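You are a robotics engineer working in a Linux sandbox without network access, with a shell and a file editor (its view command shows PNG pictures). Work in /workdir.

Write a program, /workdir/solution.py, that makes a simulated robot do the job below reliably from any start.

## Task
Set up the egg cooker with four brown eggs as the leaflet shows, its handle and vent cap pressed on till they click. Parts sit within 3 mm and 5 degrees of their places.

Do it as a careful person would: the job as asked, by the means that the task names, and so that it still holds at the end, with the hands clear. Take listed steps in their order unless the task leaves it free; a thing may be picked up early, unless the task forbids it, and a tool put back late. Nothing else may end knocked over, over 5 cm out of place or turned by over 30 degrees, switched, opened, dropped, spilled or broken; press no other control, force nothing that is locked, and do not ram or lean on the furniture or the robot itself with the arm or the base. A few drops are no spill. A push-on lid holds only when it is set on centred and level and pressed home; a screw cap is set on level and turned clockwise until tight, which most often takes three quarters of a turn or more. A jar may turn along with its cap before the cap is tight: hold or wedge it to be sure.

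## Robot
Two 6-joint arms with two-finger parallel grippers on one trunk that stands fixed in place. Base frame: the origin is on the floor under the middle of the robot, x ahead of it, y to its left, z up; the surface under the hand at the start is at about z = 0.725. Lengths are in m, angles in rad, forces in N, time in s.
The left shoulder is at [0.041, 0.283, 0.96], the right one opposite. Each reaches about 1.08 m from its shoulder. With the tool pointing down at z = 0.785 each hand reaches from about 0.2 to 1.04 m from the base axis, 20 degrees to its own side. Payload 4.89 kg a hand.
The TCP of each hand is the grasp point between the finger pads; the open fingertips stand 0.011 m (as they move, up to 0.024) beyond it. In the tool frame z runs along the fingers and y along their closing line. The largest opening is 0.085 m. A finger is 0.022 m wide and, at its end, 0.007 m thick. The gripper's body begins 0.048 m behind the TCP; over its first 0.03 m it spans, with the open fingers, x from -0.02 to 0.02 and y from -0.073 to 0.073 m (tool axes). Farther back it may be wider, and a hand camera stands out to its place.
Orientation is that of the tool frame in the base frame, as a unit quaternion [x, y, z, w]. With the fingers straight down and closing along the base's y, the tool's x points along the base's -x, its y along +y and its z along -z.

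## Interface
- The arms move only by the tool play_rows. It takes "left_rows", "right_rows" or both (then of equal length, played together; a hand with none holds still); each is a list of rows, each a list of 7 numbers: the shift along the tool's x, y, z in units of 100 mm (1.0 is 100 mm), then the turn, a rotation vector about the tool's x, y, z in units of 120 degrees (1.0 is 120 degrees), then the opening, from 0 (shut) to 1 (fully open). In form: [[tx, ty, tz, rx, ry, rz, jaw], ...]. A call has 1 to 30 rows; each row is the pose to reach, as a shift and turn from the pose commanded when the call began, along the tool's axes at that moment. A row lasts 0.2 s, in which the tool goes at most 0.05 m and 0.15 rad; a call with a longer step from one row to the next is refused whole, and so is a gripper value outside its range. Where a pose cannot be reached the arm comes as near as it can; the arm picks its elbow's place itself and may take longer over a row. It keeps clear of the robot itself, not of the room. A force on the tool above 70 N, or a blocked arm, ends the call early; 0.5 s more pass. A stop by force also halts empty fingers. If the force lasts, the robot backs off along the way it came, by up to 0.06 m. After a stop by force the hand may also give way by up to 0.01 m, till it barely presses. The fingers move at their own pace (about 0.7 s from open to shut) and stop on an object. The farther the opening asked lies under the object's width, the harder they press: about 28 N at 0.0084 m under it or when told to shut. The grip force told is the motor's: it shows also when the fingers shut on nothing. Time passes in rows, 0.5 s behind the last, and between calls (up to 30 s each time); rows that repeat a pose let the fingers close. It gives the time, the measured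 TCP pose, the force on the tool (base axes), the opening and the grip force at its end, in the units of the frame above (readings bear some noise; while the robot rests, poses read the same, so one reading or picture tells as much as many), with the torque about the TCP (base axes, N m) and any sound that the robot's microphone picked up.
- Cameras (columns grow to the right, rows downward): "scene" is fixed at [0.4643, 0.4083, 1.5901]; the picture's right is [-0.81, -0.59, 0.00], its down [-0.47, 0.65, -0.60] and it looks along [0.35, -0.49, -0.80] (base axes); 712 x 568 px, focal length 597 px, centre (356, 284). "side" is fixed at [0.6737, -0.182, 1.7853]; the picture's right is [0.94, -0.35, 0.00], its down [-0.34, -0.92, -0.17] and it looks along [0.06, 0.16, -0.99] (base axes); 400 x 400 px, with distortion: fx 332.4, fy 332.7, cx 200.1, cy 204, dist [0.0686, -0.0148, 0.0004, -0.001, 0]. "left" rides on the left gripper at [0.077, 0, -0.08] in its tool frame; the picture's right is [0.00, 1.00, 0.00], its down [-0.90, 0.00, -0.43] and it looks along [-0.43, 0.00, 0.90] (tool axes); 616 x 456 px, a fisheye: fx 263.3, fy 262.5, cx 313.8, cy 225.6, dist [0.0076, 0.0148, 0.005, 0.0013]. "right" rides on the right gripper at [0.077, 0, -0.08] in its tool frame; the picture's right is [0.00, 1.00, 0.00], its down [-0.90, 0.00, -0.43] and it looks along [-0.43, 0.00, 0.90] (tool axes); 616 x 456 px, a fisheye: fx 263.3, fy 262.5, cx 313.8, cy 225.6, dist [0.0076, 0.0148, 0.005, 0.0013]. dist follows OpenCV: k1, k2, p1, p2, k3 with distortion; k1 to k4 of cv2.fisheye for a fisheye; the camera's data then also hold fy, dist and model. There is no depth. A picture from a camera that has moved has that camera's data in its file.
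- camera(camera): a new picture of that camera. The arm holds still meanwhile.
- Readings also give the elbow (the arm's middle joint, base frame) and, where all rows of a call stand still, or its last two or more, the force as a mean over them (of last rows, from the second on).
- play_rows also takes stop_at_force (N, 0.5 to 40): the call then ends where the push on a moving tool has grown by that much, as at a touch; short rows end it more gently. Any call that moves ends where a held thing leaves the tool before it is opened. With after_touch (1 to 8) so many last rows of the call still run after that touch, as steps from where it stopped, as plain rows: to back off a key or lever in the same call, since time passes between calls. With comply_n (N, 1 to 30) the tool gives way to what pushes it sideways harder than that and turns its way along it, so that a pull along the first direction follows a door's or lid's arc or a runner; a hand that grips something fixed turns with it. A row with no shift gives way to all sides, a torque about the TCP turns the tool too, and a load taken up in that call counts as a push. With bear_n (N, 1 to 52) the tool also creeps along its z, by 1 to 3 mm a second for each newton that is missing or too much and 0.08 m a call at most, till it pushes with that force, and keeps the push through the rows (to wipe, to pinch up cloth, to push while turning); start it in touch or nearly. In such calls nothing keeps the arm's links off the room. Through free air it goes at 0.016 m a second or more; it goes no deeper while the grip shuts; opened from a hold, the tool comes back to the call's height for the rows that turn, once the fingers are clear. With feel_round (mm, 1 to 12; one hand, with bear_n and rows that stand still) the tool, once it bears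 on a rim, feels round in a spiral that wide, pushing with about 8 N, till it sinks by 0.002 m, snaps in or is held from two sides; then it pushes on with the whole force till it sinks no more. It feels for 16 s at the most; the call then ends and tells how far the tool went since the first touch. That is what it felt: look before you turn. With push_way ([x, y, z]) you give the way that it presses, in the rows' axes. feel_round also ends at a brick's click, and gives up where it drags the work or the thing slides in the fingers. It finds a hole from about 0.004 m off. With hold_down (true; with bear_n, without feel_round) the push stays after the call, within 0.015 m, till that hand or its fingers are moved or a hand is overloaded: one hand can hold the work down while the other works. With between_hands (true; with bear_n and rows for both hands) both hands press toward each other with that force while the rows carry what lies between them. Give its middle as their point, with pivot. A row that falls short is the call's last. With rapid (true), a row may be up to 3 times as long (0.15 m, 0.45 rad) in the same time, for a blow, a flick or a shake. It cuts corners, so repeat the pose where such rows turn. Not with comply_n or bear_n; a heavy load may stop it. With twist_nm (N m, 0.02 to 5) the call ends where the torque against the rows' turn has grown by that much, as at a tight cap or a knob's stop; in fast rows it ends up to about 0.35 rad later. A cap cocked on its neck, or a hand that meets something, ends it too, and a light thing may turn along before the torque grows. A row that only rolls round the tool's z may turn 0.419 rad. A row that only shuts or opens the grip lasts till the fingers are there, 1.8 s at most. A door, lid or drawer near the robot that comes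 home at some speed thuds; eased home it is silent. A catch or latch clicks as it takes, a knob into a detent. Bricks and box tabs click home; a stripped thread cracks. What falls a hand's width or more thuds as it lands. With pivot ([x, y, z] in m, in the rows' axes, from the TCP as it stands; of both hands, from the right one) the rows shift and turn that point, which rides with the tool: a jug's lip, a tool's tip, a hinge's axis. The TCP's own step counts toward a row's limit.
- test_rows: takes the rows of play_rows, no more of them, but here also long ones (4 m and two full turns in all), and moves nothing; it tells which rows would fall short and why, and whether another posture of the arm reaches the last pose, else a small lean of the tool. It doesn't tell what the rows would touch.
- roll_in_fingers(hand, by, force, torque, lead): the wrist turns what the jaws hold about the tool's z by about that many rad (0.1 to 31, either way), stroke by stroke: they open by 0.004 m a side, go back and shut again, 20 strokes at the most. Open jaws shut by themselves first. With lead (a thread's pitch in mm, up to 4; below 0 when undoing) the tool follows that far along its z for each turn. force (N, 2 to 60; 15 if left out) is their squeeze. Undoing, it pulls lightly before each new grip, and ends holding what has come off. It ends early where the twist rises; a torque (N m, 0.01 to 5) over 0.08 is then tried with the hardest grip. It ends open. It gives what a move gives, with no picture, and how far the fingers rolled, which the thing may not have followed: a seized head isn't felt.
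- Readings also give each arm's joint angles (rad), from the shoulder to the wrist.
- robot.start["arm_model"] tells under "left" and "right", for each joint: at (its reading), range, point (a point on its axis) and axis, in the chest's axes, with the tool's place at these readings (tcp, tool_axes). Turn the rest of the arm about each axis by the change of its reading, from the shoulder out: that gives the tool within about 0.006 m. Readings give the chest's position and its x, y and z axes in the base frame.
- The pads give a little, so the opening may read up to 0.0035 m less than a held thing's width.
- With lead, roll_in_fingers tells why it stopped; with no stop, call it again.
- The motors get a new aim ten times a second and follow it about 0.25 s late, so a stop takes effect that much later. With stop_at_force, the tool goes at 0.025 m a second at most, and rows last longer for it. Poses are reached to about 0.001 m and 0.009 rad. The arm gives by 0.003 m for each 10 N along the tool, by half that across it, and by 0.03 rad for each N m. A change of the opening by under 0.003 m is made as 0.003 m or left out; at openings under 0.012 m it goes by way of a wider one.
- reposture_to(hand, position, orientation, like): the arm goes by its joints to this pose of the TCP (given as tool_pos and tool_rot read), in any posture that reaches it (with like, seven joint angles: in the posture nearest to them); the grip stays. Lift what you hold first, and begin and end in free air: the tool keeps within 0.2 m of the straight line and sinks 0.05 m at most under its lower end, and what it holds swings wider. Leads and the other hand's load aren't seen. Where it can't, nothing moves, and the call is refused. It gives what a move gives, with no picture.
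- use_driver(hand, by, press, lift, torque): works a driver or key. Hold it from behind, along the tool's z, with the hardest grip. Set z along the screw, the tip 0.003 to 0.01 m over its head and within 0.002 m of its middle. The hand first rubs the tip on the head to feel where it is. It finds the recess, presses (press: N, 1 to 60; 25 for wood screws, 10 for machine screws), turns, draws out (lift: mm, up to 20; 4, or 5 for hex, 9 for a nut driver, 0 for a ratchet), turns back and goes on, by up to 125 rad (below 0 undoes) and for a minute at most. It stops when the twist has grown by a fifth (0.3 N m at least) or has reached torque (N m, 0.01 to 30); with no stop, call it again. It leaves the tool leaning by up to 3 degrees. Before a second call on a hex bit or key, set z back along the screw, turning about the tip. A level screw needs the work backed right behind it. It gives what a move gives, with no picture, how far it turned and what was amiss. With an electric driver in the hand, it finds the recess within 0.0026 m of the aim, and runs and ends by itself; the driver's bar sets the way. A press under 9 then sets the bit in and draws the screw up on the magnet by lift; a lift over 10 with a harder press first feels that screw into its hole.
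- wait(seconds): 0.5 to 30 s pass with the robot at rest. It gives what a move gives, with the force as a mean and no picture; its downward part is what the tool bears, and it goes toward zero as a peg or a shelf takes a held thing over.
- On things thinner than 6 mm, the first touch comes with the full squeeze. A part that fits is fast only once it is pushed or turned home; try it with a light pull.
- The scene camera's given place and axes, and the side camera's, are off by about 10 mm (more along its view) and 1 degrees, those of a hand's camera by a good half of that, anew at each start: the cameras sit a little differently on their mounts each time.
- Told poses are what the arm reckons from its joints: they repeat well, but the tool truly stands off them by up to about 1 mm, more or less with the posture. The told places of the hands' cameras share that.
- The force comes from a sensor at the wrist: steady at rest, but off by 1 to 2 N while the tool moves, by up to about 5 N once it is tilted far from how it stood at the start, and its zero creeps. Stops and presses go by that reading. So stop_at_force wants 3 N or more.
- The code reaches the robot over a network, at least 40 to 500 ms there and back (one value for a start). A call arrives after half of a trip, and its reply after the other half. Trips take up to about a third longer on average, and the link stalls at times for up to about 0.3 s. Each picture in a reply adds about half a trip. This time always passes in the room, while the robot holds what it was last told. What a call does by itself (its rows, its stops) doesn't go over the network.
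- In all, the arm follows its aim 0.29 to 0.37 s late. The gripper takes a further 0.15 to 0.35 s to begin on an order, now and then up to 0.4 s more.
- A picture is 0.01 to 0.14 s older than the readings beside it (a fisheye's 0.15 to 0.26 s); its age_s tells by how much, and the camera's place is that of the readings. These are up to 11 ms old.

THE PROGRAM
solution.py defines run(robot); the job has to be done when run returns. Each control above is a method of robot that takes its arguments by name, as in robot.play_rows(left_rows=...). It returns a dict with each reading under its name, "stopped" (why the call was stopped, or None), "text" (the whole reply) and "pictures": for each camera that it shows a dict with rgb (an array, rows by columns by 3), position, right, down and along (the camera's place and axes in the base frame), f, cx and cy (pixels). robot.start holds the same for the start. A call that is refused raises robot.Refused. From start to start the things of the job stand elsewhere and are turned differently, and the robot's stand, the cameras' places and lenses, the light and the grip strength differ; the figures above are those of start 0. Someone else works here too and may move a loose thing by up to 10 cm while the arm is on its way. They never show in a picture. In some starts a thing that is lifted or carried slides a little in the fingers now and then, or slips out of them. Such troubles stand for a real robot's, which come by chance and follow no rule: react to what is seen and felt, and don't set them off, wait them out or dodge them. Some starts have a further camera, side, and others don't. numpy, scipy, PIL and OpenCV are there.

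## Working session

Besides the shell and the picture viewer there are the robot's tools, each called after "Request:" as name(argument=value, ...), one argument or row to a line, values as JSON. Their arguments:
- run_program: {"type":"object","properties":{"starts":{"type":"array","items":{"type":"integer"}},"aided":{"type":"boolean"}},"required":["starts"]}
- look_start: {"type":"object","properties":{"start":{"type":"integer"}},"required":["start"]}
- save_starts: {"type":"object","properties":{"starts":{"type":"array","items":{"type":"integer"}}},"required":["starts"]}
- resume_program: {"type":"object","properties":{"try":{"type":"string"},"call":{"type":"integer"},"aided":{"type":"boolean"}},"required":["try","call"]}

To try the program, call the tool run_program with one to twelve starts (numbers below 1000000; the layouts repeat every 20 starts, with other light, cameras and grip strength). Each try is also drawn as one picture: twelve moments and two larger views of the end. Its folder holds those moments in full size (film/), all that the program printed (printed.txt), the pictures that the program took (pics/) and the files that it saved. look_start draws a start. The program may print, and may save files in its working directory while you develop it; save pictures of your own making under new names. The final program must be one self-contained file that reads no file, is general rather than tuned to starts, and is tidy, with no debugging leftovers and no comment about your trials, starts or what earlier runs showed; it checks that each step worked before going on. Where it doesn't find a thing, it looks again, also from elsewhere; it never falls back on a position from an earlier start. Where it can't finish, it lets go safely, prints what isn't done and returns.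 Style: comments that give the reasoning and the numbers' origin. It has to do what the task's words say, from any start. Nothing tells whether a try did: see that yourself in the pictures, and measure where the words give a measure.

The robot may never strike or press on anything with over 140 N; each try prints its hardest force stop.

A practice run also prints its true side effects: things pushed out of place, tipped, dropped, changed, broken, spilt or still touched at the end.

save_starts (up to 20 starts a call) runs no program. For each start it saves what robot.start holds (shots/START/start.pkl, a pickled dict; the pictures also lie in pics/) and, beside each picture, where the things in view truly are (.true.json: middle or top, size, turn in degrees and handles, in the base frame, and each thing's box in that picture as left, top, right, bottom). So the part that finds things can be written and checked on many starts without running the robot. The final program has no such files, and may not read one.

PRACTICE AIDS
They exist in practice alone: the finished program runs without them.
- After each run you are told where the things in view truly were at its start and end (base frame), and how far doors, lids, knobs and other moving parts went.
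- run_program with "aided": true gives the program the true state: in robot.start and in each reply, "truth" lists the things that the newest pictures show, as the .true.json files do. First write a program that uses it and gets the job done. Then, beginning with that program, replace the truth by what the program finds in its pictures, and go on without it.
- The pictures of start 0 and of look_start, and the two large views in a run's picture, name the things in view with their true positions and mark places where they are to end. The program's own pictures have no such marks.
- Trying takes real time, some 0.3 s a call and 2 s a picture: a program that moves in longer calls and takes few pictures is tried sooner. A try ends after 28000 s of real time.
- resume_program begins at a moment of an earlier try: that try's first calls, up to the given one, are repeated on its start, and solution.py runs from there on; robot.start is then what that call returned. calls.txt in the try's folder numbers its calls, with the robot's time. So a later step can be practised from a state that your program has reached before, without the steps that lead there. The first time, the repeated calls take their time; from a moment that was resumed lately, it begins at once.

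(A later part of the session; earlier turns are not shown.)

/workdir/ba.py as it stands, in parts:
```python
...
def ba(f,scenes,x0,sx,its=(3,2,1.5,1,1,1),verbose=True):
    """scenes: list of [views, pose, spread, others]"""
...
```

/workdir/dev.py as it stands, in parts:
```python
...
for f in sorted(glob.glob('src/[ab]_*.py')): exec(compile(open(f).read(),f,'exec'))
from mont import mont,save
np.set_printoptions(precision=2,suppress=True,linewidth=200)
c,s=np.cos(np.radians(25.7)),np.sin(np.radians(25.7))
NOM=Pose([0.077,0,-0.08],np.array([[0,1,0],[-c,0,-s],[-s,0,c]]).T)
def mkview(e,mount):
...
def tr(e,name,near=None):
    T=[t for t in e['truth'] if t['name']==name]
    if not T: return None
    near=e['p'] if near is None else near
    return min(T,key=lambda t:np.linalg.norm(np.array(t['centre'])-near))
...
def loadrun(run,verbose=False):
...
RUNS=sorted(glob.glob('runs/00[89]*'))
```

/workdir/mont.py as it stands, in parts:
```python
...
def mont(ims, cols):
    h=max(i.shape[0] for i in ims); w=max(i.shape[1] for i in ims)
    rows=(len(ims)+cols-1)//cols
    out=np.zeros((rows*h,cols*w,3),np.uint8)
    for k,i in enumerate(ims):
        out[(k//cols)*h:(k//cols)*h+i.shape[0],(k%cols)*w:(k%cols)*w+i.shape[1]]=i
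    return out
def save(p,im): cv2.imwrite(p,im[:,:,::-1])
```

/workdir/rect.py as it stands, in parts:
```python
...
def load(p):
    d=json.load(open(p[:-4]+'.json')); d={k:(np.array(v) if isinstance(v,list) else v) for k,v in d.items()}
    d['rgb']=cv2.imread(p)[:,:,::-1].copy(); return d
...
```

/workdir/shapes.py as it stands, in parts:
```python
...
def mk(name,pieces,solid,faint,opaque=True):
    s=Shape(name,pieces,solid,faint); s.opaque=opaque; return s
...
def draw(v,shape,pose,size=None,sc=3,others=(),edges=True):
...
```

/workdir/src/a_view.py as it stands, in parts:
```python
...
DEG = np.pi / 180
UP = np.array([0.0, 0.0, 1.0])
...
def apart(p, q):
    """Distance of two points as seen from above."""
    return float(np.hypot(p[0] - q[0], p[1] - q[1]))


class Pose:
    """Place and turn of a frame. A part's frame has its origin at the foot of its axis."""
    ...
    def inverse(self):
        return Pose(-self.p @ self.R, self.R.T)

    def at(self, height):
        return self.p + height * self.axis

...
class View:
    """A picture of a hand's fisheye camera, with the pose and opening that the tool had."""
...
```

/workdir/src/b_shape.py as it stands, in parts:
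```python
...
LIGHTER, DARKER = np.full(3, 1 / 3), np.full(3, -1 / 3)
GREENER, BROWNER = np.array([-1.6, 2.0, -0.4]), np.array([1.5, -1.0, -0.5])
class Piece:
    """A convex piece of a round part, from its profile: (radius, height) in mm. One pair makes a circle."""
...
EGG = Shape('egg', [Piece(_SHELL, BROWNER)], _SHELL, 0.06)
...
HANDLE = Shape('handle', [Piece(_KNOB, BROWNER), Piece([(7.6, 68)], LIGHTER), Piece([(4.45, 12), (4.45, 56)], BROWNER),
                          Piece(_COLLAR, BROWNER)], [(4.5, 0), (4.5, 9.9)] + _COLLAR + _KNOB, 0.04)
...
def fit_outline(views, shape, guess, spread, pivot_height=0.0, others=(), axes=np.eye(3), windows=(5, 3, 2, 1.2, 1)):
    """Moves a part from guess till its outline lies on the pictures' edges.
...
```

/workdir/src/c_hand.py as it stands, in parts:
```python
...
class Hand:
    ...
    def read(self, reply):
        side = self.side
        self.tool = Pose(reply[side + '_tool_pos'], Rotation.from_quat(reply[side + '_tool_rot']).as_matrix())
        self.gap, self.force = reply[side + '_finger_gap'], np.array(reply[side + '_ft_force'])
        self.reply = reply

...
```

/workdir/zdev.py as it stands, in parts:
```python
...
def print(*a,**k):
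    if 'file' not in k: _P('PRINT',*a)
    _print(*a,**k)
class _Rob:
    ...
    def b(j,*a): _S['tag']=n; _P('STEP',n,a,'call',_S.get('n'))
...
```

```bash
cd /workdir; ls runs/010_start2/pics | head -8; ls runs/010_start2/pics | wc -l; cat >> dev.py <<'EOF'
import re
from PIL import Image
def loadnew(run):
    L=pickle.load(open(run+'/log.pkl','rb')); V=[]
    calls={int(a):int(b) for a,b in re.findall(r'look #(\d+) call (\d+)',open(run+'/trace.txt').read())}
    class Lazy:
        def __len__(s): return len(L)
        def __getitem__(s,i):
            e=L[i]; f=f"{run}/pics/{calls[i]:03d}_{e['side']}.png"
            v=View(dict(e['pic'],rgb=np.array(Image.open(f).convert('RGB'))),Pose(e['p'],e['R']),Pose(*e['mount']),e['gap']); v.e=e; v.n=i; return v
    z=Lazy(); z.L=L; return z
EOF
cat > t10.py <<'EOF'
from shapes import *
import json
S=set()
for f in glob.glob('shots/*/pics/*scene.true.json')+glob.glob('shots/*/*scene.true.json'):
    J=json.load(open(f)); J=J if isinstance(J,list) else J.get('things',J)
    for t in J:
        if t['name']=='brown egg': S.add((tuple(t['size']),t['tilt'],t['centre'][2]))
print(S)
V=loadnew('runs/010_start2'); ims=[]
for i in (37,39,40,41,51,52,61,71):
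    v=V[i]; t=tr(v.e,'brown egg'); 
    g=Pose(np.array(t['centre'])-0.0286*UP)
    f=fit_outline([v],EGG,g,np.array([3e-3,3e-3,3e-3,1e-4,1e-4,1e-4]),0.032)
    print(i,(f.pose.p-g.p)*1e3,f.support,(v.tool.inverse()@f.pose).at(0.032)*1e3)
    ims.append(draw(v,EGG,f.pose))
save(np.vstack([np.hstack(ims[:4]),np.hstack(ims[4:])]),'v/a.png')
EOF
cat mont.py | head -20; python3 t10.py
```

```text
000_left.json
000_left.png
000_right.json
000_right.png
000_scene.json
000_scene.png
000_side.json
000_side.png
238
import pickle, numpy as np, cv2, sys
def mont(ims, cols):
    h=max(i.shape[0] for i in ims); w=max(i.shape[1] for i in ims)
    rows=(len(ims)+cols-1)//cols
    out=np.zeros((rows*h,cols*w,3),np.uint8)
    for k,i in enumerate(ims):
        out[(k//cols)*h:(k//cols)*h+i.shape[0],(k%cols)*w:(k%cols)*w+i.shape[1]]=i
    return out
def save(p,im): cv2.imwrite(p,im[:,:,::-1])
{((0.043, 0.043, 0.057), 0, 0.767)}Traceback (most recent call last):
  File "/workdir/t10.py", line 11, in <module>
    v=V[i]; t=tr(v.e,'brown egg');
      ~^^^
  File "/workdir/dev.py", line 44, in __getitem__
    v=View(dict(e['pic'],rgb=np.array(Image.open(f).convert('RGB'))),Pose(e['p'],e['R']),Pose(*e['mount']),e['gap']); v.e=e; v.n=i; return v
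                                      ~~~~~~~~~~^^^
    fp = builtins.open(filename, "rb")
FileNotFoundError: [Errno 2] No such file or directory: 'runs/010_start2/pics/121_left.png'
```

```bash
cd /workdir; ls runs/010_start2/pics | grep png | head -30 | tr '\n' ' '; head -12 runs/010_start2/calls.txt | cut -c1-150
```

```text
000_left.png 000_right.png 000_scene.png 000_side.png 006_left.png 010_left.png 012_left.png 015_left.png 017_left.png 022_left.png 026_left.png 030_left.png 034_left.png 043_left.png 047_left.png 056_left.png 059_left.png 063_left.png 066_left.png 072_left.png 074_left.png 078_left.png 083_left.png 089_right.png 090_right.png 093_right.png 096_right.png 098_right.png 100_right.png 104_right.png 1 1.5 s play_rows
2 2.8 s play_rows
3 5.5 s play_rows
4 6.8 s play_rows
5 7.0 s camera
6 9.7 s play_rows
7 11.8 s play_rows
8 12.1 s camera
9 15.0 s play_rows
10 15.2 s camera
11 19.0 s play_rows
12 19.2 s camera
```

```bash
cd /workdir; python3 - <<'EOF'
s=open('dev.py').read()
s=s.replace("""    calls={int(a):int(b) for a,b in re.findall(r'look #(\\d+) call (\\d+)',open(run+'/trace.txt').read())}
""","""    F=sorted([f for f in glob.glob(run+'/pics/*.png') if '/000_' not in f],key=lambda f:int(os.path.basename(f).split('_')[0]))
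    assert len(F)==len(L),(len(F),len(L))
""").replace("""f=f"{run}/pics/{calls[i]:03d}_{e['side']}.png\"""","f=F[i]")
s=s.replace("from mont import mont,save","from mont import mont\ndef save(a,b):\n    if isinstance(b,str): a,b=b,a\n    cv2.imwrite(a,b[:,:,::-1])")
open('dev.py','w').write(s)
EOF
python3 t10.py
```

```text
{((0.043, 0.043, 0.057), 0, 0.767)}
37 [0.72 0.12 0.44] 0.971830985915493 [-1.88  1.48 61.25]
39 [ 0.94 -0.    0.1 ] 0.979381443298969 [-0.58  0.01 12.3 ]
40 [ 0.2  -1.48  0.17] 0.8309859154929577 [-1.05  0.04 12.83]
41 [ 0.39 -1.48  0.35] 0.7484101554584703 [-1.11 -0.08 12.85]
51 [1.33 0.01 0.23] 0.700387666650893 [-1.06 -0.01 12.66]
52 [1.41 0.03 0.07] 0.569560110163211 [-1.45 -0.33 12.63]
61 [ 0.65 -0.13  0.23] 0.9583333333333334 [-1.4  -0.02 12.57]
71 [ 0.15 -0.11  0.89] 0.8740866794523633 [-0.21 -0.09 11.81]
```

View /workdir/v/a.png

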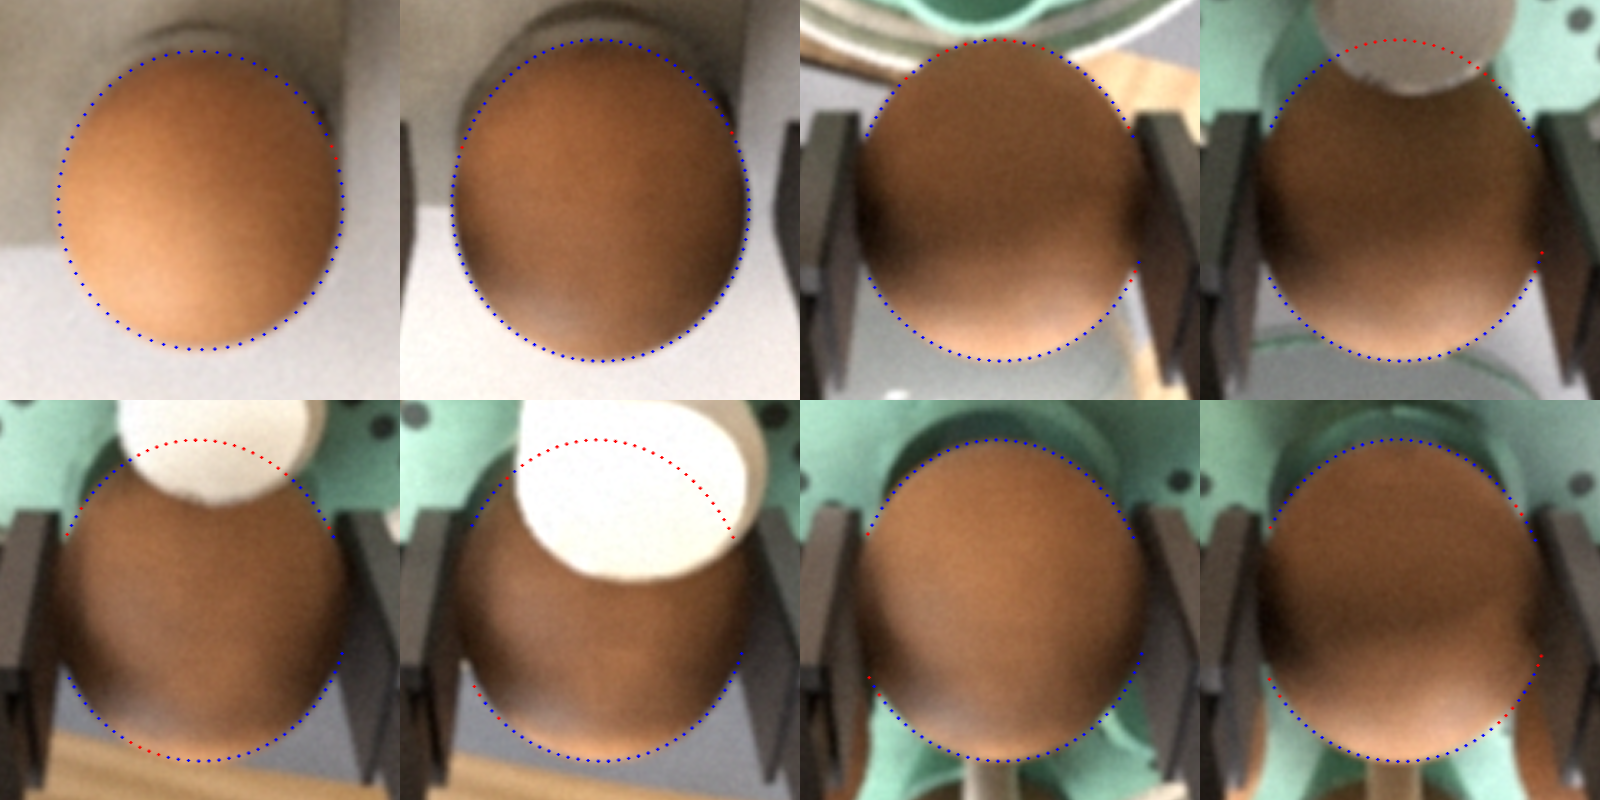

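```bash
cd /workdir; cat ba.py | head -60; sed -n 1,200p ex5.py | grep -n -i -A22 'egg' | sed -n 1,70p
```

```text
from shapes import *
from scipy.spatial import cKDTree
def dist(v,shape,pose,uv,index):
    pts,out,idx=shape.outline(v,pose,1); q,n=edge_normals(v,pts,out); d=np.zeros(len(uv))
    for k in np.unique(index):
        m=index==k; j=np.nonzero(idx==k)[0]; j=j[cKDTree(q[j]).query(uv[m])[1]]; d[m]=((uv[m]-q[j])*n[j]).sum(1)
    return d
def ba(f,scenes,x0,sx,its=(3,2,1.5,1,1,1),verbose=True):
    """scenes: list of [views, pose, spread, others]"""
    x=np.array(x0,float); sx=np.array(sx,float)*np.ones(len(x)); free=np.nonzero(sx>0)[0]
    for w0 in its:
        s=f(x); S=[f(x+0.1*np.eye(len(x))[k]) for k in free]; H=np.diag(1/sx[free]**2); g=-(x-x0)[free]/sx[free]**2; sup=[]; allr=[]
        for sc in scenes:
            vs,p0,spread,others=sc[:4]
            r=fit_outline(vs,s,p0,spread,s.height/2,others,windows=(4,2,w0)); pose=r.pose; sup.append(r.support); A=[];B=[];R=[];W=[]
            if len(sc)>4: sc[4]=r
            for v in vs:
                e=find_edges(v,s,pose,w0,others)
                if e is None: continue
                pts,sl,miss,merit,index,_=e; uv=v.project(pts)
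                d0=dist(v,s,pose,uv,index); A.append(np.array([(d0-dist(v,t,pose,uv,index))/0.1 for t in S]).T)
                B.append(np.c_[sl,np.cross(pts-pose.at(s.height/2),sl)]*spread); R.append(miss); W.append(merit**2/(1+(miss/(0.5*w0))**2)**2)
            if not A: continue
            A,B,R,W=map(np.concatenate,(A,B,R,W)); A=np.clip(A,-4,4); allr.append(R)
            K=np.linalg.inv(B.T@(W[:,None]*B)+np.eye(6)); AB=A.T@(W[:,None]*B)
            H+=A.T@(W[:,None]*A)-AB@K@AB.T; g+=A.T@(W*R)
        x[free]+=1.3*np.linalg.solve(H,g)
        if verbose: print(np.round(x,2).tolist(),'sup',np.round(np.mean(sup),3),np.round(np.min(sup),2),'mad',np.round(np.median(np.abs(np.concatenate(allr))),3),flush=True)
    print('sd',np.sqrt(np.diag(np.linalg.inv(H))))
    return x
STAND=np.array([3e-3,3e-3,2e-4,1e-4,1e-4,1e-4])
35:        if a.gap<0.01 or (name=='brown egg' and a.gap<0.039): P('MISSED',name); raise Lost
36-    def approach(a,name,z,R,jaw,near=None):
37-        p=pos(a,name,near); a.move([p[0],p[1],z],R,jaw=jaw/85,hold=2); q=pos(a,name,p,True)
38-        if np.linalg.norm(p-q)>0.004: P('MOVED',name,p,q); a.move([q[0],q[1],z],R)
39-        return q
40-    def press(a,name):
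41-        for f in (14,22,28):
42-            a.move(hold=4,bear_n=f); say(a,f'press {f}'); show(a,name,'pressed')
43-            if 'snap' in a.rep['text']: break
44-    Rr.move([0.6,-0.35,1.0]); snap(Rr,'over'); T.update(truth(Rr.rep))
45-    a=L
46:    b=approach(a,'egg cooker base',0.87,down(),0)
47-    xm=0.06+np.sqrt(0.855**2-(0.42-b[1])**2)
48-    if b[0]>xm:
49:        a.move([b[0]-0.03,b[1],0.84],down()); b=pos(a,'egg cooker base'); a.move([b[0]-0.03,b[1],0.797]); a.move([xm-0.059,b[1],0.797],step=0.008); a.move(a.p+[0.02,0,0.01]); a.move(a.p+[0,0,0.06])
50:    b=pos(a,'egg cooker base'); a.move([b[0]-0.13,b[1],0.84],hold=2); show(a,'egg cooker base','base',True); a.move(a.p+[0,0,0.03])
51:    yaw=np.radians(get(a,'egg rack')['yaw']+90)
52:    r=approach(a,'egg rack',0.85,down(yaw),26)
53:    yaw=np.radians(get(a,'egg rack')['yaw']+90)
54:    for dy,z in ((0.9,0.84),(-0.9,0.82)): a.move([r[0],r[1],z],down(yaw+dy),hold=2); r=pos(a,'egg rack',None,True)
55:    yaw=np.radians(get(a,'egg rack')['yaw']+90)
56:    a.move([r[0],r[1],0.795],down(yaw)); a.move([r[0],r[1],0.764],step=0.005,stop_at_force=5); grip(a,'egg rack',0)
57:    carry(a,'egg rack',a.p+[0,0,0.075],step=0.008)
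58:    yb=np.radians(get(a,'egg cooker base')['yaw']+90); b=pos(a,'egg cooker base')
59:    carry(a,'egg rack',[b[0],b[1],a.p[2]],down(yb),step=0.03); b=pos(a,'egg cooker base',None,True); r=pos(a,'egg rack')
60:    carry(a,'egg rack',a.p+[b[0]-r[0],b[1]-r[1],0.803-r[2]])
61:    snap(a,'over'); a.move(a.p+[0,0,-0.022],step=0.002,stop_at_force=4); say(a,'touch'); show(a,'egg rack','touch')
62:    a.move(jaw=26/85); a.move(a.p+[0,0,0.06]); show(a,'egg rack','placed'); show(a,'egg cooker base','base')
63-    a.move([0.65,0.25,0.93],down())
64-    a=Rr
65:    r=pos(a,'egg rack',None,True)
66:    for dy,z in ((0.9,0.89),(-0.9,0.87),(0,0.85)): a.move([r[0],r[1],z],down(dy),hold=2); r=pos(a,'egg rack',None,True)
67-    h=approach(a,'rack handle',0.86,down(),40)
68-    a.move([h[0],h[1],0.809],step=0.02); grip(a,'rack handle',0)
69-    carry(a,'rack handle',a.p+[0,0,0.080],step=0.008)
70:    r=pos(a,'egg rack'); carry(a,'rack handle',[r[0],r[1],0.889],step=0.03); r=pos(a,'egg rack',None,True); h=pos(a,'rack handle')
71-    carry(a,'rack handle',a.p+[r[0]-h[0],r[1]-h[1],0.837-h[2]])
72-    snap(a,'over'); a.move(a.p+[0,0,-0.02],step=0.002,stop_at_force=3); say(a,'touch'); show(a,'rack handle','touch')
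73-    press(a,'rack handle')
74:    a.move(jaw=40/85); a.move(a.p+[0,0,0.04],hold=1); show(a,'rack handle','placed',True); show(a,'egg rack','rack')
75-    a.move([0.65,-0.3,0.95],down())
76-    a=L
77:    r=pos(a,'egg rack',None,True); yr=np.radians(get(a,'egg rack')['yaw']+90)
78:    eggs=sorted([np.array(t['centre']) for t in T['brown egg']],key=lambda p:-p[0])
79:    for e,k in zip(eggs,(-45,45,-135,135)):
80:        e=approach(a,'brown egg',0.91,down(),58,e)
81:        a.move([e[0],e[1],0.83]); a.move([e[0],e[1],0.782],step=0.005,stop_at_force=4); grip(a,'brown egg',37)
82:        carry(a,'brown egg',a.p+[0,0,0.125],step=0.008)
83-        b=yr+np.radians(k); c=r[:2]+0.0445*np.array([np.cos(b),np.sin(b)])
84-        y=(b+np.pi/2)%np.pi-np.pi/2
85:        carry(a,'brown egg',[c[0],c[1],a.p[2]],down(y),step=0.03); e=pos(a,'brown egg',None,True); r=pos(a,'egg rack'); yr=np.radians(get(a,'egg rack')['yaw']+90); b=yr+np.radians(k); c=r[:2]+0.0445*np.array([np.cos(b),np.sin(b)])
86:        carry(a,'brown egg',a.p+[c[0]-e[0],c[1]-e[1],0.822-e[2]],step=0.02)
87:        snap(a,'over'); a.move(a.p+[0,0,-0.022],step=0.002,stop_at_force=3); say(a,'touch'); show(a,'brown egg','touch')
88:        a.move(jaw=50/85); a.move(a.p+[0,0,0.085]); show(a,'brown egg',f'placed {np.round(c,4)}')
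89-    a.move([0.6,0.3,0.95],down())
90-    a=Rr
91-    l=approach(a,'dome lid',0.91,down(),50)
92-    a.move([l[0],l[1],0.849],step=0.01,stop_at_force=4); grip(a,'dome lid',0)
93-    carry(a,'dome lid',a.p+[0,0,0.132],step=0.008)
94:    b=pos(a,'egg cooker base'); carry(a,'dome lid',[b[0],b[1],a.p[2]],step=0.03); b=pos(a,'egg cooker base',None,True); l=pos(a,'dome lid')
95-    carry(a,'dome lid',a.p+[b[0]-l[0],b[1]-l[1],0.848-l[2]],step=0.02)
96-    snap(a,'over'); a.move(a.p+[0,0,-0.022],step=0.002,stop_at_force=4); say(a,'touch'); show(a,'dome lid','touch')
97-    a.move(jaw=50/85); a.move(a.p+[0,0,0.04],hold=1); show(a,'dome lid','placed',True)
98-    c=approach(a,'steam vent cap',0.93,down(),50)
99-    a.move([c[0],c[1],0.79]); a.move([c[0],c[1],0.7665],step=0.005,stop_at_force=4); grip(a,'steam vent cap',0)
100-    carry(a,'steam vent cap',a.p+[0,0,0.165],step=0.008)
101-    l=pos(a,'dome lid'); carry(a,'steam vent cap',[l[0],l[1],a.p[2]],step=0.03); l=pos(a,'dome lid',None,True); c=pos(a,'steam vent cap')
102-    carry(a,'steam vent cap',a.p+[l[0]-c[0],l[1]-c[1],0.901-c[2]])
103-    snap(a,'over'); a.move(a.p+[0,0,-0.02],step=0.002,stop_at_force=3); say(a,'touch'); show(a,'steam vent cap','touch')
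104-    press(a,'steam vent cap')
```

```bash
cd /workdir; cat > t11.py <<'EOF'
from shapes import *
for run in RUNS:
    L=pickle.load(open(run+'/log.pkl','rb'))
    out=[]
    for e in L:
        if e['side']!='left' or not e['truth']: continue
        t=tr(e,'brown egg')
        if t and 0.039<e['gap']<0.044:
            q=e['R'].T@(np.array(t['centre'])-e['p'])*1e3
            out.append(f"{q[0]:.0f},{q[2]:.0f}/{t['tilt']}")
    print(run[5:],' '.join(out))
EOF
python3 t11.py; grep -h 'placed \[' runs/00[89]*/printed.txt | head -3
```

```text
008_start10 -0,14/0 -0,14/0 1,15/1 1,16/1 1,15/0 1,15/0 -0,15/1 -0,16/1
008_start11 -0,15/0 0,15/0 -1,15/0 0,15/0 -0,15/1 -0,15/1 0,16/0 1,16/0
008_start13 1,15/0 1,15/0 -0,16/0 -0,16/0 -0,14/1 0,15/1 1,15/0 1,15/0
008_start17 0,15/0 0,15/0 1,14/0 1,14/0 1,15/1 1,15/0 1,15/1 1,15/1
008_start18 1,14/0 1,15/0 -0,16/0 0,16/0 -0,5/0 1,4/0 -0,16/1 1,15/1
008_start3 -0,15/0 0,16/0 0,15/1 0,15/1 0,16/0 0,16/0 -0,16/0 -1,15/0
008_start4 -0,16/0 1,16/0
008_start5 0,15/0 0,15/0 1,16/0 1,16/0 0,15/0 0,15/0 -1,15/0 -0,15/0
008_start6 1,15/0 0,15/0 0,16/1 1,15/1 0,16/1 -0,15/1 -1,15/1 -0,15/1
008_start7 0,16/0 -0,15/0 -0,15/1 -1,15/1 0,15/0 -0,15/0 0,15/0 0,15/0
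009_start12 -1,15/0 -1,15/0 0,14/0 -1,15/0 -1,15/0 -1,16/0 1,16/0 0,16/0
009_start14 0,15/1 1,15/1 1,15/0 1,14/0 0,14/0 -0,15/0 -0,15/0 -1,15/0
009_start16 2,14/1 1,14/1 1,16/0 1,15/0 -1,15/0 -1,14/0 1,15/1 1,16/1
009_start19 -1,15/0 -0,16/0 -0,18/0 1,18/0 1,15/0 1,15/0 -0,15/0 -0,15/0
009_start20 0,14/0 -0,14/0 -0,15/0 1,15/0 1,15/0 1,15/0 0,15/1 1,15/1
009_start21 -0,16/0 -0,16/0 -2,15/0 -1,15/0 -0,16/0 -1,15/0 0,15/1 1,15/1
009_start22 -0,14/0 0,15/0 0,15/0 0,15/0 0,15/1 0,15/1 0,15/0 1,15/0
009_start23 0,16/0 -0,16/0 -1,16/0 -0,16/0 1,16/0 1,16/0 -1,16/1 -1,15/1
009_start24 1,15/1 1,15/1 0,15/0 1,15/0 -1,15/1 -1,15/1 -0,15/0 -0,15/0
009_start25 -0,16/0 0,15/0 -0,14/1 0,14/1 0,16/0 -0,15/0 1,15/0 0,15/0
009_start4 -0,15/1 -0,16/1 1,15/1 1,15/1 -1,16/0 -0,15/0 -1,15/1 0,15/1
009_start6 -1,15/1 0,15/1 0,15/0 -0,15/0 0,15/1 1,15/1 -0,15/0 -1,15/0
```

```bash
cd /workdir; cat > t12.py <<'EOF'
from ba import *
SC=[];ST=[]
for run in RUNS:
    for v in loadrun(run):
        e=v.e
        if e['side']!='left' or not e['truth'] or e['tag']!='brown egg': continue
        t=tr(e,'brown egg')
        if not t or t['tilt']>1: continue
        g=Pose(np.array(t['centre'])-0.0286*UP); h=tr(e,'rack handle'); O=[]
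        if h: O=[(HANDLE,Pose(np.array(h['centre'])-0.034*UP))]
        if 0.039<e['gap']<0.044: SC.append([[v],g,O])
        elif g.p[2]<0.745 and apart(g.p,v.tool.p)<0.02: ST.append([[v],g,O])
print(len(SC),len(ST))
def ev(S,shape,spread,name):
    E=[]
    for vs,g,O in S:
        v=vs[0]; f=fit_outline(vs,shape,g,spread,0.032,O,v.tool.R)
        E.append(np.r_[v.tool.R.T@(f.pose.at(0.0286)-g.at(0.0286))*1e3,(v.tool.R.T@f.pose.axis)[:2]/DEG,f.support])
    E=np.array(E); print(name,'mean',E.mean(0),'sd',E.std(0),'minsup',E[:,5].min())
FIX=np.array([3e-3,0.6e-3,3e-3,1e-4,1e-4,1e-4]); FREE=np.array([3e-3,0.6e-3,3e-3,1*DEG,5*DEG,1e-4])
def allev(shape):
    ev(SC,shape,FIX,'hand fix'); ev(SC,shape,FREE,'hand free'); ev(ST,shape,np.array([3e-3,3e-3,3e-3,1e-4,1e-4,1e-4]),'stand');  ev(ST,shape,np.array([3e-3,3e-3,3e-3,.1,.1,1e-4]),'stand free')
allev(EGG)
def egg2(x):
    u=-np.cos(np.linspace(0.04,np.pi-0.04,40)); pr=np.c_[np.sqrt(1-u*u)*np.polyval(x[:4][::-1],u),28.58+x[5]+x[4]*u]
    return mk('egg',[Piece(pr,BROWNER)],pr,0.06)
for x in ([21.35,2.56,0,0,28.5,0],[21.35,2.14,0,0,28.5,0],[21.2,3.0,0,0,28.5,0]): print(x); allev(egg2(x))
x=ba(egg2,[[vs,g,np.array([.7e-3,.7e-3,.7e-3,1e-4,1e-4,1e-4]),O] for vs,g,O in SC[::2]+ST[::2]],[21.21,2.66,-0.3,-1.85,28.58,0],[1,1,1,1,1,0],its=(1.5,1,1,1))
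allev(egg2(x))
EOF
time python3 t12.py
```

```text
85 86
hand fix mean [-0.36  0.   -0.06  0.22  0.05  0.89] sd [0.5  0.44 0.43 0.18 0.19 0.08] minsup 0.6248000802932122
hand free mean [-0.61  0.    0.23 -0.98  0.12  0.9 ] sd [0.5  0.45 0.42 0.69 0.2  0.08] minsup 0.6535680501192243
stand mean [ 0.03 -0.03 -0.17  0.23  0.03  0.89] sd [0.49 0.45 0.4  0.18 0.18 0.07] minsup 0.66
stand free mean [ 0.02 -0.06 -0.17  0.3   0.36  0.89] sd [0.48 0.45 0.33 0.67 0.67 0.07] minsup 0.62
[21.35, 2.56, 0, 0, 28.5, 0]
hand fix mean [-0.93  0.01  0.97  0.22  0.05  0.87] sd [0.56 0.41 0.52 0.18 0.19 0.09] minsup 0.6103944941602871
hand free mean [-1.2   0.01  1.28 -1.12  0.11  0.89] sd [0.55 0.42 0.54 0.97 0.19 0.09] minsup 0.6207444621330988
stand mean [-0.17 -0.02  0.9   0.23  0.03  0.87] sd [0.5  0.45 0.41 0.18 0.18 0.07] minsup 0.6078431372549019
stand free mean [-0.2  -0.04  0.69  1.58  0.17  0.88] sd [0.51 0.45 0.34 0.67 0.66 0.07] minsup 0.6078431372549019
[21.35, 2.14, 0, 0, 28.5, 0]
hand fix mean [-1.06  0.02  0.84  0.22  0.05  0.89] sd [0.54 0.44 0.48 0.18 0.19 0.08] minsup 0.6463297062139545
hand free mean [-1.27  0.01  1.07 -0.82  0.13  0.9 ] sd [0.54 0.44 0.5  0.85 0.19 0.08] minsup 0.6454561141289821
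stand mean [-0.2  -0.02  0.53  0.23  0.03  0.88] sd [0.5  0.45 0.41 0.18 0.18 0.07] minsup 0.6078431372549019
stand free mean [-0.21 -0.05  0.32  1.45  0.26  0.88] sd [0.5  0.46 0.33 0.68 0.71 0.07] minsup 0.6078431372549019
[21.2, 3.0, 0, 0, 28.5, 0]
hand fix mean [-0.48 -0.    0.8   0.22  0.05  0.87] sd [0.55 0.41 0.53 0.18 0.19 0.09] minsup 0.6279958978043213
hand free mean [-0.75 -0.01  1.11 -1.26  0.08  0.88] sd [0.53 0.42 0.5  0.94 0.19 0.09] minsup 0.5986964028194075
stand mean [ 0.05 -0.03  0.65  0.23  0.03  0.88] sd [0.5  0.45 0.41 0.18 0.18 0.07] minsup 0.6078431372549019
stand free mean [ 0.03 -0.05  0.49  1.22  0.26  0.88] sd [0.5  0.45 0.33 0.68 0.63 0.07] minsup 0.6274509803921569
[21.1, 3.02, -0.91, -2.01, 29.23, 0.0] sup 0.878 0.63 mad 0.206
[21.08, 2.97, -0.81, -1.95, 29.17, 0.0] sup 0.876 0.63 mad 0.193
[21.07, 2.95, -0.78, -1.92, 29.17, 0.0] sup 0.877 0.64 mad 0.194
[21.07, 2.94, -0.76, -1.91, 29.16, 0.0] sup 0.877 0.64 mad 0.194
sd [0.04 0.17 0.28 0.4  0.19]
hand fix mean [-0.19  0.    0.1   0.22  0.05  0.9 ] sd [0.47 0.46 0.4  0.18 0.19 0.07] minsup 0.628054123315651
hand free mean [-0.3   0.    0.23 -0.35  0.13  0.9 ] sd [0.49 0.46 0.39 0.62 0.2  0.07] minsup 0.6672892623437318
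stand mean [ 0.24 -0.04 -0.55  0.23  0.03  0.89] sd [0.49 0.45 0.42 0.18 0.18 0.07] minsup 0.6
stand free mean [ 0.24 -0.07 -0.5  -0.02  0.42  0.89] sd [0.48 0.45 0.35 0.66 0.72 0.06] minsup 0.62
real	1m27.981s
user	1m20.072s
sys	0m8.082s
```

```bash
cd /workdir; cat > t13.py <<'EOF'
from ba import *
def egg2(x):
    u=-np.cos(np.linspace(0.04,np.pi-0.04,40)); pr=np.c_[np.sqrt(1-u*u)*np.polyval(x[:4][::-1],u),28.58+x[5]+x[4]*u]
    return mk('egg',[Piece(pr,BROWNER)],pr,0.06)
E2=egg2([21.07, 2.94, -0.76, -1.91, 29.16, 0.0])
M=pickle.load(open('runs/008_start3/cal.pkl','rb'))['left']
for run in ('runs/010_start3','runs/010_start2'):
  V=loadnew(run); m=V.L[40]['mount']; print((m[0]-M[0])*1e3,Rotation.from_matrix(m[1]@M[1].T).as_rotvec()/DEG,Rotation.from_matrix(m[1]@NOM.R.T).as_rotvec()/DEG); n=0
  for i,e in enumerate(V.L):
    if e['tag']!='put_egg' or e['p'][2]>0.84 or e['p'][1]<0.1: continue
    v=V[i]; t=tr(e,'brown egg'); g=Pose(np.array(t['centre'])-0.0286*UP); o=[]
    for S in (EGG,E2):
        f=fit_outline([v],S,g,np.array([3e-3,3e-3,3e-3,.1,.1,1e-4]),0.032)
        o+=[v.tool.R.T@(f.pose.at(0.0286)-g.at(0.0286))*1e3,(v.tool.R.T@f.pose.axis)[:2]/DEG]
    print(i,round(e['p'][2],3),v.picture.get('age_s'),*o); n+=1
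    if n>7: break
EOF
python3 t13.py
```

```text
[-0.   -0.98 -0.46] [-0.38  0.21  0.12] [-0.45  0.09  0.04]
42 0.833 0.218 [ 0.5   0.16 -0.89] [-2.96 -0.52] [ 0.86  0.17 -1.21] [-2.44 -0.42]
43 0.832 0.223 [ 0.69  0.19 -0.63] [-3.34 -0.79] [ 1.05  0.18 -0.9 ] [-3.06 -0.53]
44 0.819 0.213 [ 0.68  0.19 -0.64] [-0.05 -2.82] [ 1.02  0.21 -0.86] [ 0.33 -2.84]
45 0.783 0.205 [ 0.3   0.11 -0.87] [ 2.85 -1.41] [ 0.66  0.13 -0.94] [ 3.79 -1.47]
52 0.832 0.216 [ 0.07 -0.27 -0.44] [-3.37  0.75] [ 0.46 -0.25 -0.78] [-2.92  0.75]
53 0.832 0.22 [ 0.05  0.2  -1.02] [-1.72 -0.24] [ 0.35  0.25 -1.27] [-1.24 -0.53]
54 0.818 0.234 [ 0.01  0.14 -0.28] [ 0.76 -2.33] [ 0.37  0.14 -0.53] [ 1.06 -2.11]
55 0.783 0.212 [-0.19  0.13 -0.7 ] [ 2.68 -1.3 ] [ 0.18  0.15 -0.77] [ 3.59 -1.31]
[  4.09  -7.91 -19.31] [0.35 0.42 0.27] [0.29 0.3  0.19]
36 0.832 0.23 [-0.3  -0.28 -0.58] [-2.45  0.04] [ 0.08 -0.29 -0.95] [-2.21 -0.03]
37 0.832 0.208 [-0.59  0.15 -0.49] [-0.54 -0.38] [-0.22  0.13 -0.83] [-0.52 -0.54]
38 0.819 0.22 [-0.44  0.01 -0.21] [-2.69 -0.22] [-0.07 -0.   -0.51] [-2.43 -0.34]
39 0.783 0.227 [-0.98  0.03 -0.06] [ 0.   -0.38] [-0.57  0.01 -0.25] [ 0.85 -0.52]
46 0.832 0.225 [-0.27 -0.09 -0.34] [-2.4   0.91] [ 0.08 -0.1  -0.67] [-2.24  0.74]
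47 0.832 0.233 [-0.14  0.17 -0.41] [-1.31  0.11] [ 0.16  0.17 -0.68] [-1.14 -0.03]
48 0.819 0.218 [-0.14 -0.05 -0.31] [-1.91  1.18] [ 0.21 -0.06 -0.58] [-1.63  1.01]
49 0.783 0.232 [-0.83  0.12 -0.12] [-0.72 -0.24] [-0.39  0.11 -0.31] [ 0.04 -0.54]
```

```bash
cd /workdir; cat > t14.py <<'EOF'
from shapes import *
V=loadnew('runs/010_start2'); ims=[]
for i in (78,80,81,83,84,85):
    v=V[i]; ims.append(v.picture['rgb'][:,40:-40])
save('v/a.png',mont(ims,3))
EOF
python3 t14.py
```

```text
(no output)
```

View /workdir/v/a.png

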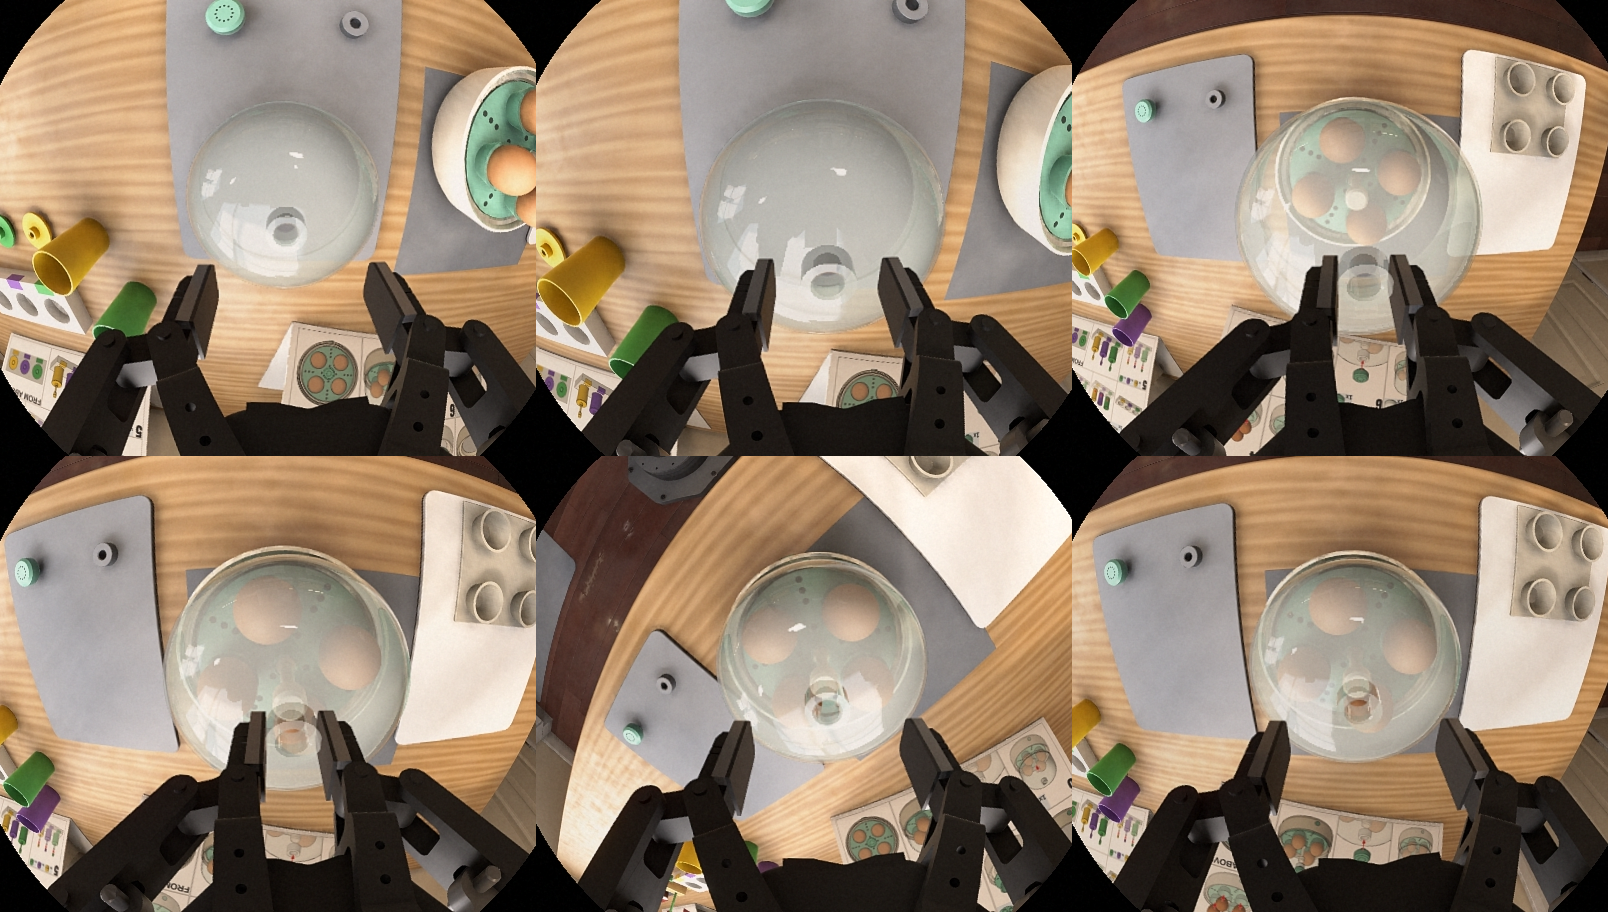

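```bash
cd /workdir; grep -B7 -A4 'slipped' runs/010_start3/trace.txt | cut -c1-170; grep -A14 'DOWN handle' runs/010_start2/trace.txt | grep play| cut -c1-190 | head -6; grep -B5 'DOWN egg' runs/010_start2/trace.txt | grep play | cut -c1-190
cat > t15.py <<'EOF'
from ba import *
def neck(x):
    n=[(x[0],x[3]),(x[0],x[1])]
    return mk('lid',[Piece(n),Piece([(x[0],x[1])]),Piece([(x[2],x[1])],DARKER,1.5)],n,0.03,False)
S=neck([12.5,105.6,8.1,90.7]); ims=[];E=[]
for run in RUNS:
    for v in loadrun(run):
        e=v.e
        if e['side']!='right' or not e['truth'] or e['tag']!='dome lid': continue
        t=tr(e,'dome lid')
        if not t or t['tilt']>1: continue
        g=Pose(np.array(t['centre'])-0.053*UP)
        if abs(g.p[2]-0.781)<0.002 and 0.03<e['gap'] and v.tool.p[2]<0.96 and len(ims)<18:
            f=fit_outline([v],S,g,np.array([3e-3,3e-3,.3e-3,1e-4,1e-4,1e-4]),0.1); E.append(np.r_[(f.pose.p-g.p)*1e3,f.support])
            ims.append(cv2.resize(draw(v,S,f.pose),(266,266)))
print(np.array(E).T)
save('v/a.png',mont(ims,6))
EOF
python3 t15.py
```

```text
  59.2   look #11 call 40 left [893.6 183.5 800.3] yaw -2
  59.2     dots 11 13 [893.4 183.5 733.1] lean[0.0 -0.0] yaw -2.2 | err[0.4 0.5 0.1] ttilt 0 tyaw -1
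  61.8     play l 9 [893.8 183.5 764.1] e [0.4 -0.0 -0.0] F [-0.3 0.2 0.9] gap 25.9 {'stop_at_force': 4}  
  61.8   look #12 call 42 left [893.8 183.5 764.1] yaw -2
  61.8     dots 12 9 [893.3 183.5 733.3] lean[0.0 -0.0] yaw -2.2 | err[0.3 0.5 0.3] ttilt 0 tyaw -1
  63.2     play l 1 [893.8 183.4 764.2] e [0.3 -0.1 0.1] F [-0.4 0.2 0.8] gap 17.9   
  65.1     play l 6 [893.8 183.7 784.0] e [0.2 0.2 -0.1] F [-0.3 0.2 -1.7] gap 17.9   
  66.8 PRINT rack into the base: it slipped out of the fingers
  68.1     play l 1 [893.7 183.6 837.8] e [0.0 -0.1 0.1] F [-0.5 0.0 -1.0] gap 9.9   
  69.6     play l 4 [893.7 183.6 874.1] e [0.0 -0.1 -0.5] F [0.5 0.1 -1.0] gap 9.9   
  69.6 STEP put_rack (1,) call 47
  71.9     play l 8 [772.1 -62.9 894.9] e [-0.2 -0.6 -0.1] F [0.4 0.4 -0.2] gap 85.1   
 166.3     play r 5 [765.4 -74.6 864.6] e [0.4 -0.2 -0.3] F [-2.1 -0.5 14.1] gap 18.9 {'bear_n': 14}  
 168.2     play r 5 [765.4 -74.6 863.7] e [0.0 0.0 -0.9] F [-2.7 -1.1 21.2] gap 18.9 {'bear_n': 22}  ['heard: snap']
 170.2     play r 1 [765.3 -74.5 863.7] e [-0.1 0.1 0.0] F [-0.2 0.0 0.9] gap 31.2   
 171.8     play r 4 [764.6 -75.4 892.7] e [0.1 -0.1 -11.0] F [-0.7 0.5 0.4] gap 31.2   
 173.9     play r 2 [764.9 -74.1 894.9] e [-0.3 0.2 -0.1] F [-0.6 0.5 0.5] gap 85.1   
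 177.3     play r 10 [560.8 -336.6 974.8] e [0.4 -0.6 -0.2] F [-0.1 0.9 0.5] gap 85.1   
 218.8     play l 2 [776.4 -112.6 837.1] e [-0.1 0.4 -0.5] F [0.3 -0.3 -0.5] gap 41.6   
 221.3     play l 9 [777.0 -112.6 824.8] e [0.5 0.4 3.2] F [-0.1 -0.1 0.5] gap 41.6 {'stop_at_force': 3.5} STOP 
 321.0     play l 2 [721.2 -84.4 836.2] e [0.1 -0.0 0.3] F [-0.3 0.1 -0.6] gap 41.6   
 323.6     play l 10 [721.4 -84.3 824.5] e [0.3 0.1 4.6] F [0.3 -0.5 0.7] gap 41.6 {'stop_at_force': 3.5} STOP 
 372.7     play l 2 [753.0 -27.5 836.5] e [0.3 0.6 0.1] F [0.1 -0.6 -0.6] gap 41.6   
 375.2     play l 10 [752.9 -28.3 824.8] e [0.2 -0.2 4.4] F [-0.5 0.1 0.4] gap 41.6 {'stop_at_force': 3.5} STOP 
[[ 0.87  1.05  0.36  0.24  0.32  0.66  0.76  1.06  1.08  1.18  0.46  0.75  1.25  1.06  0.03  0.15  0.71  0.82]
 [ 0.1  -0.22 -0.67 -0.78  0.49  0.13 -0.39  0.51 -0.18 -0.31 -0.39 -0.18 -0.44 -1.18 -0.32  0.21  0.34  0.1 ]
 [ 0.01  0.01  0.02 -0.    0.01  0.01  0.02  0.01  0.01  0.01  0.02  0.    0.01  0.    0.01  0.01  0.01  0.01]
 [ 0.52  0.42  0.58  0.42  0.62  0.62  0.75  0.46  0.79  0.62  0.76  0.61  0.66  0.61  0.82  0.63  0.64  0.55]]
```

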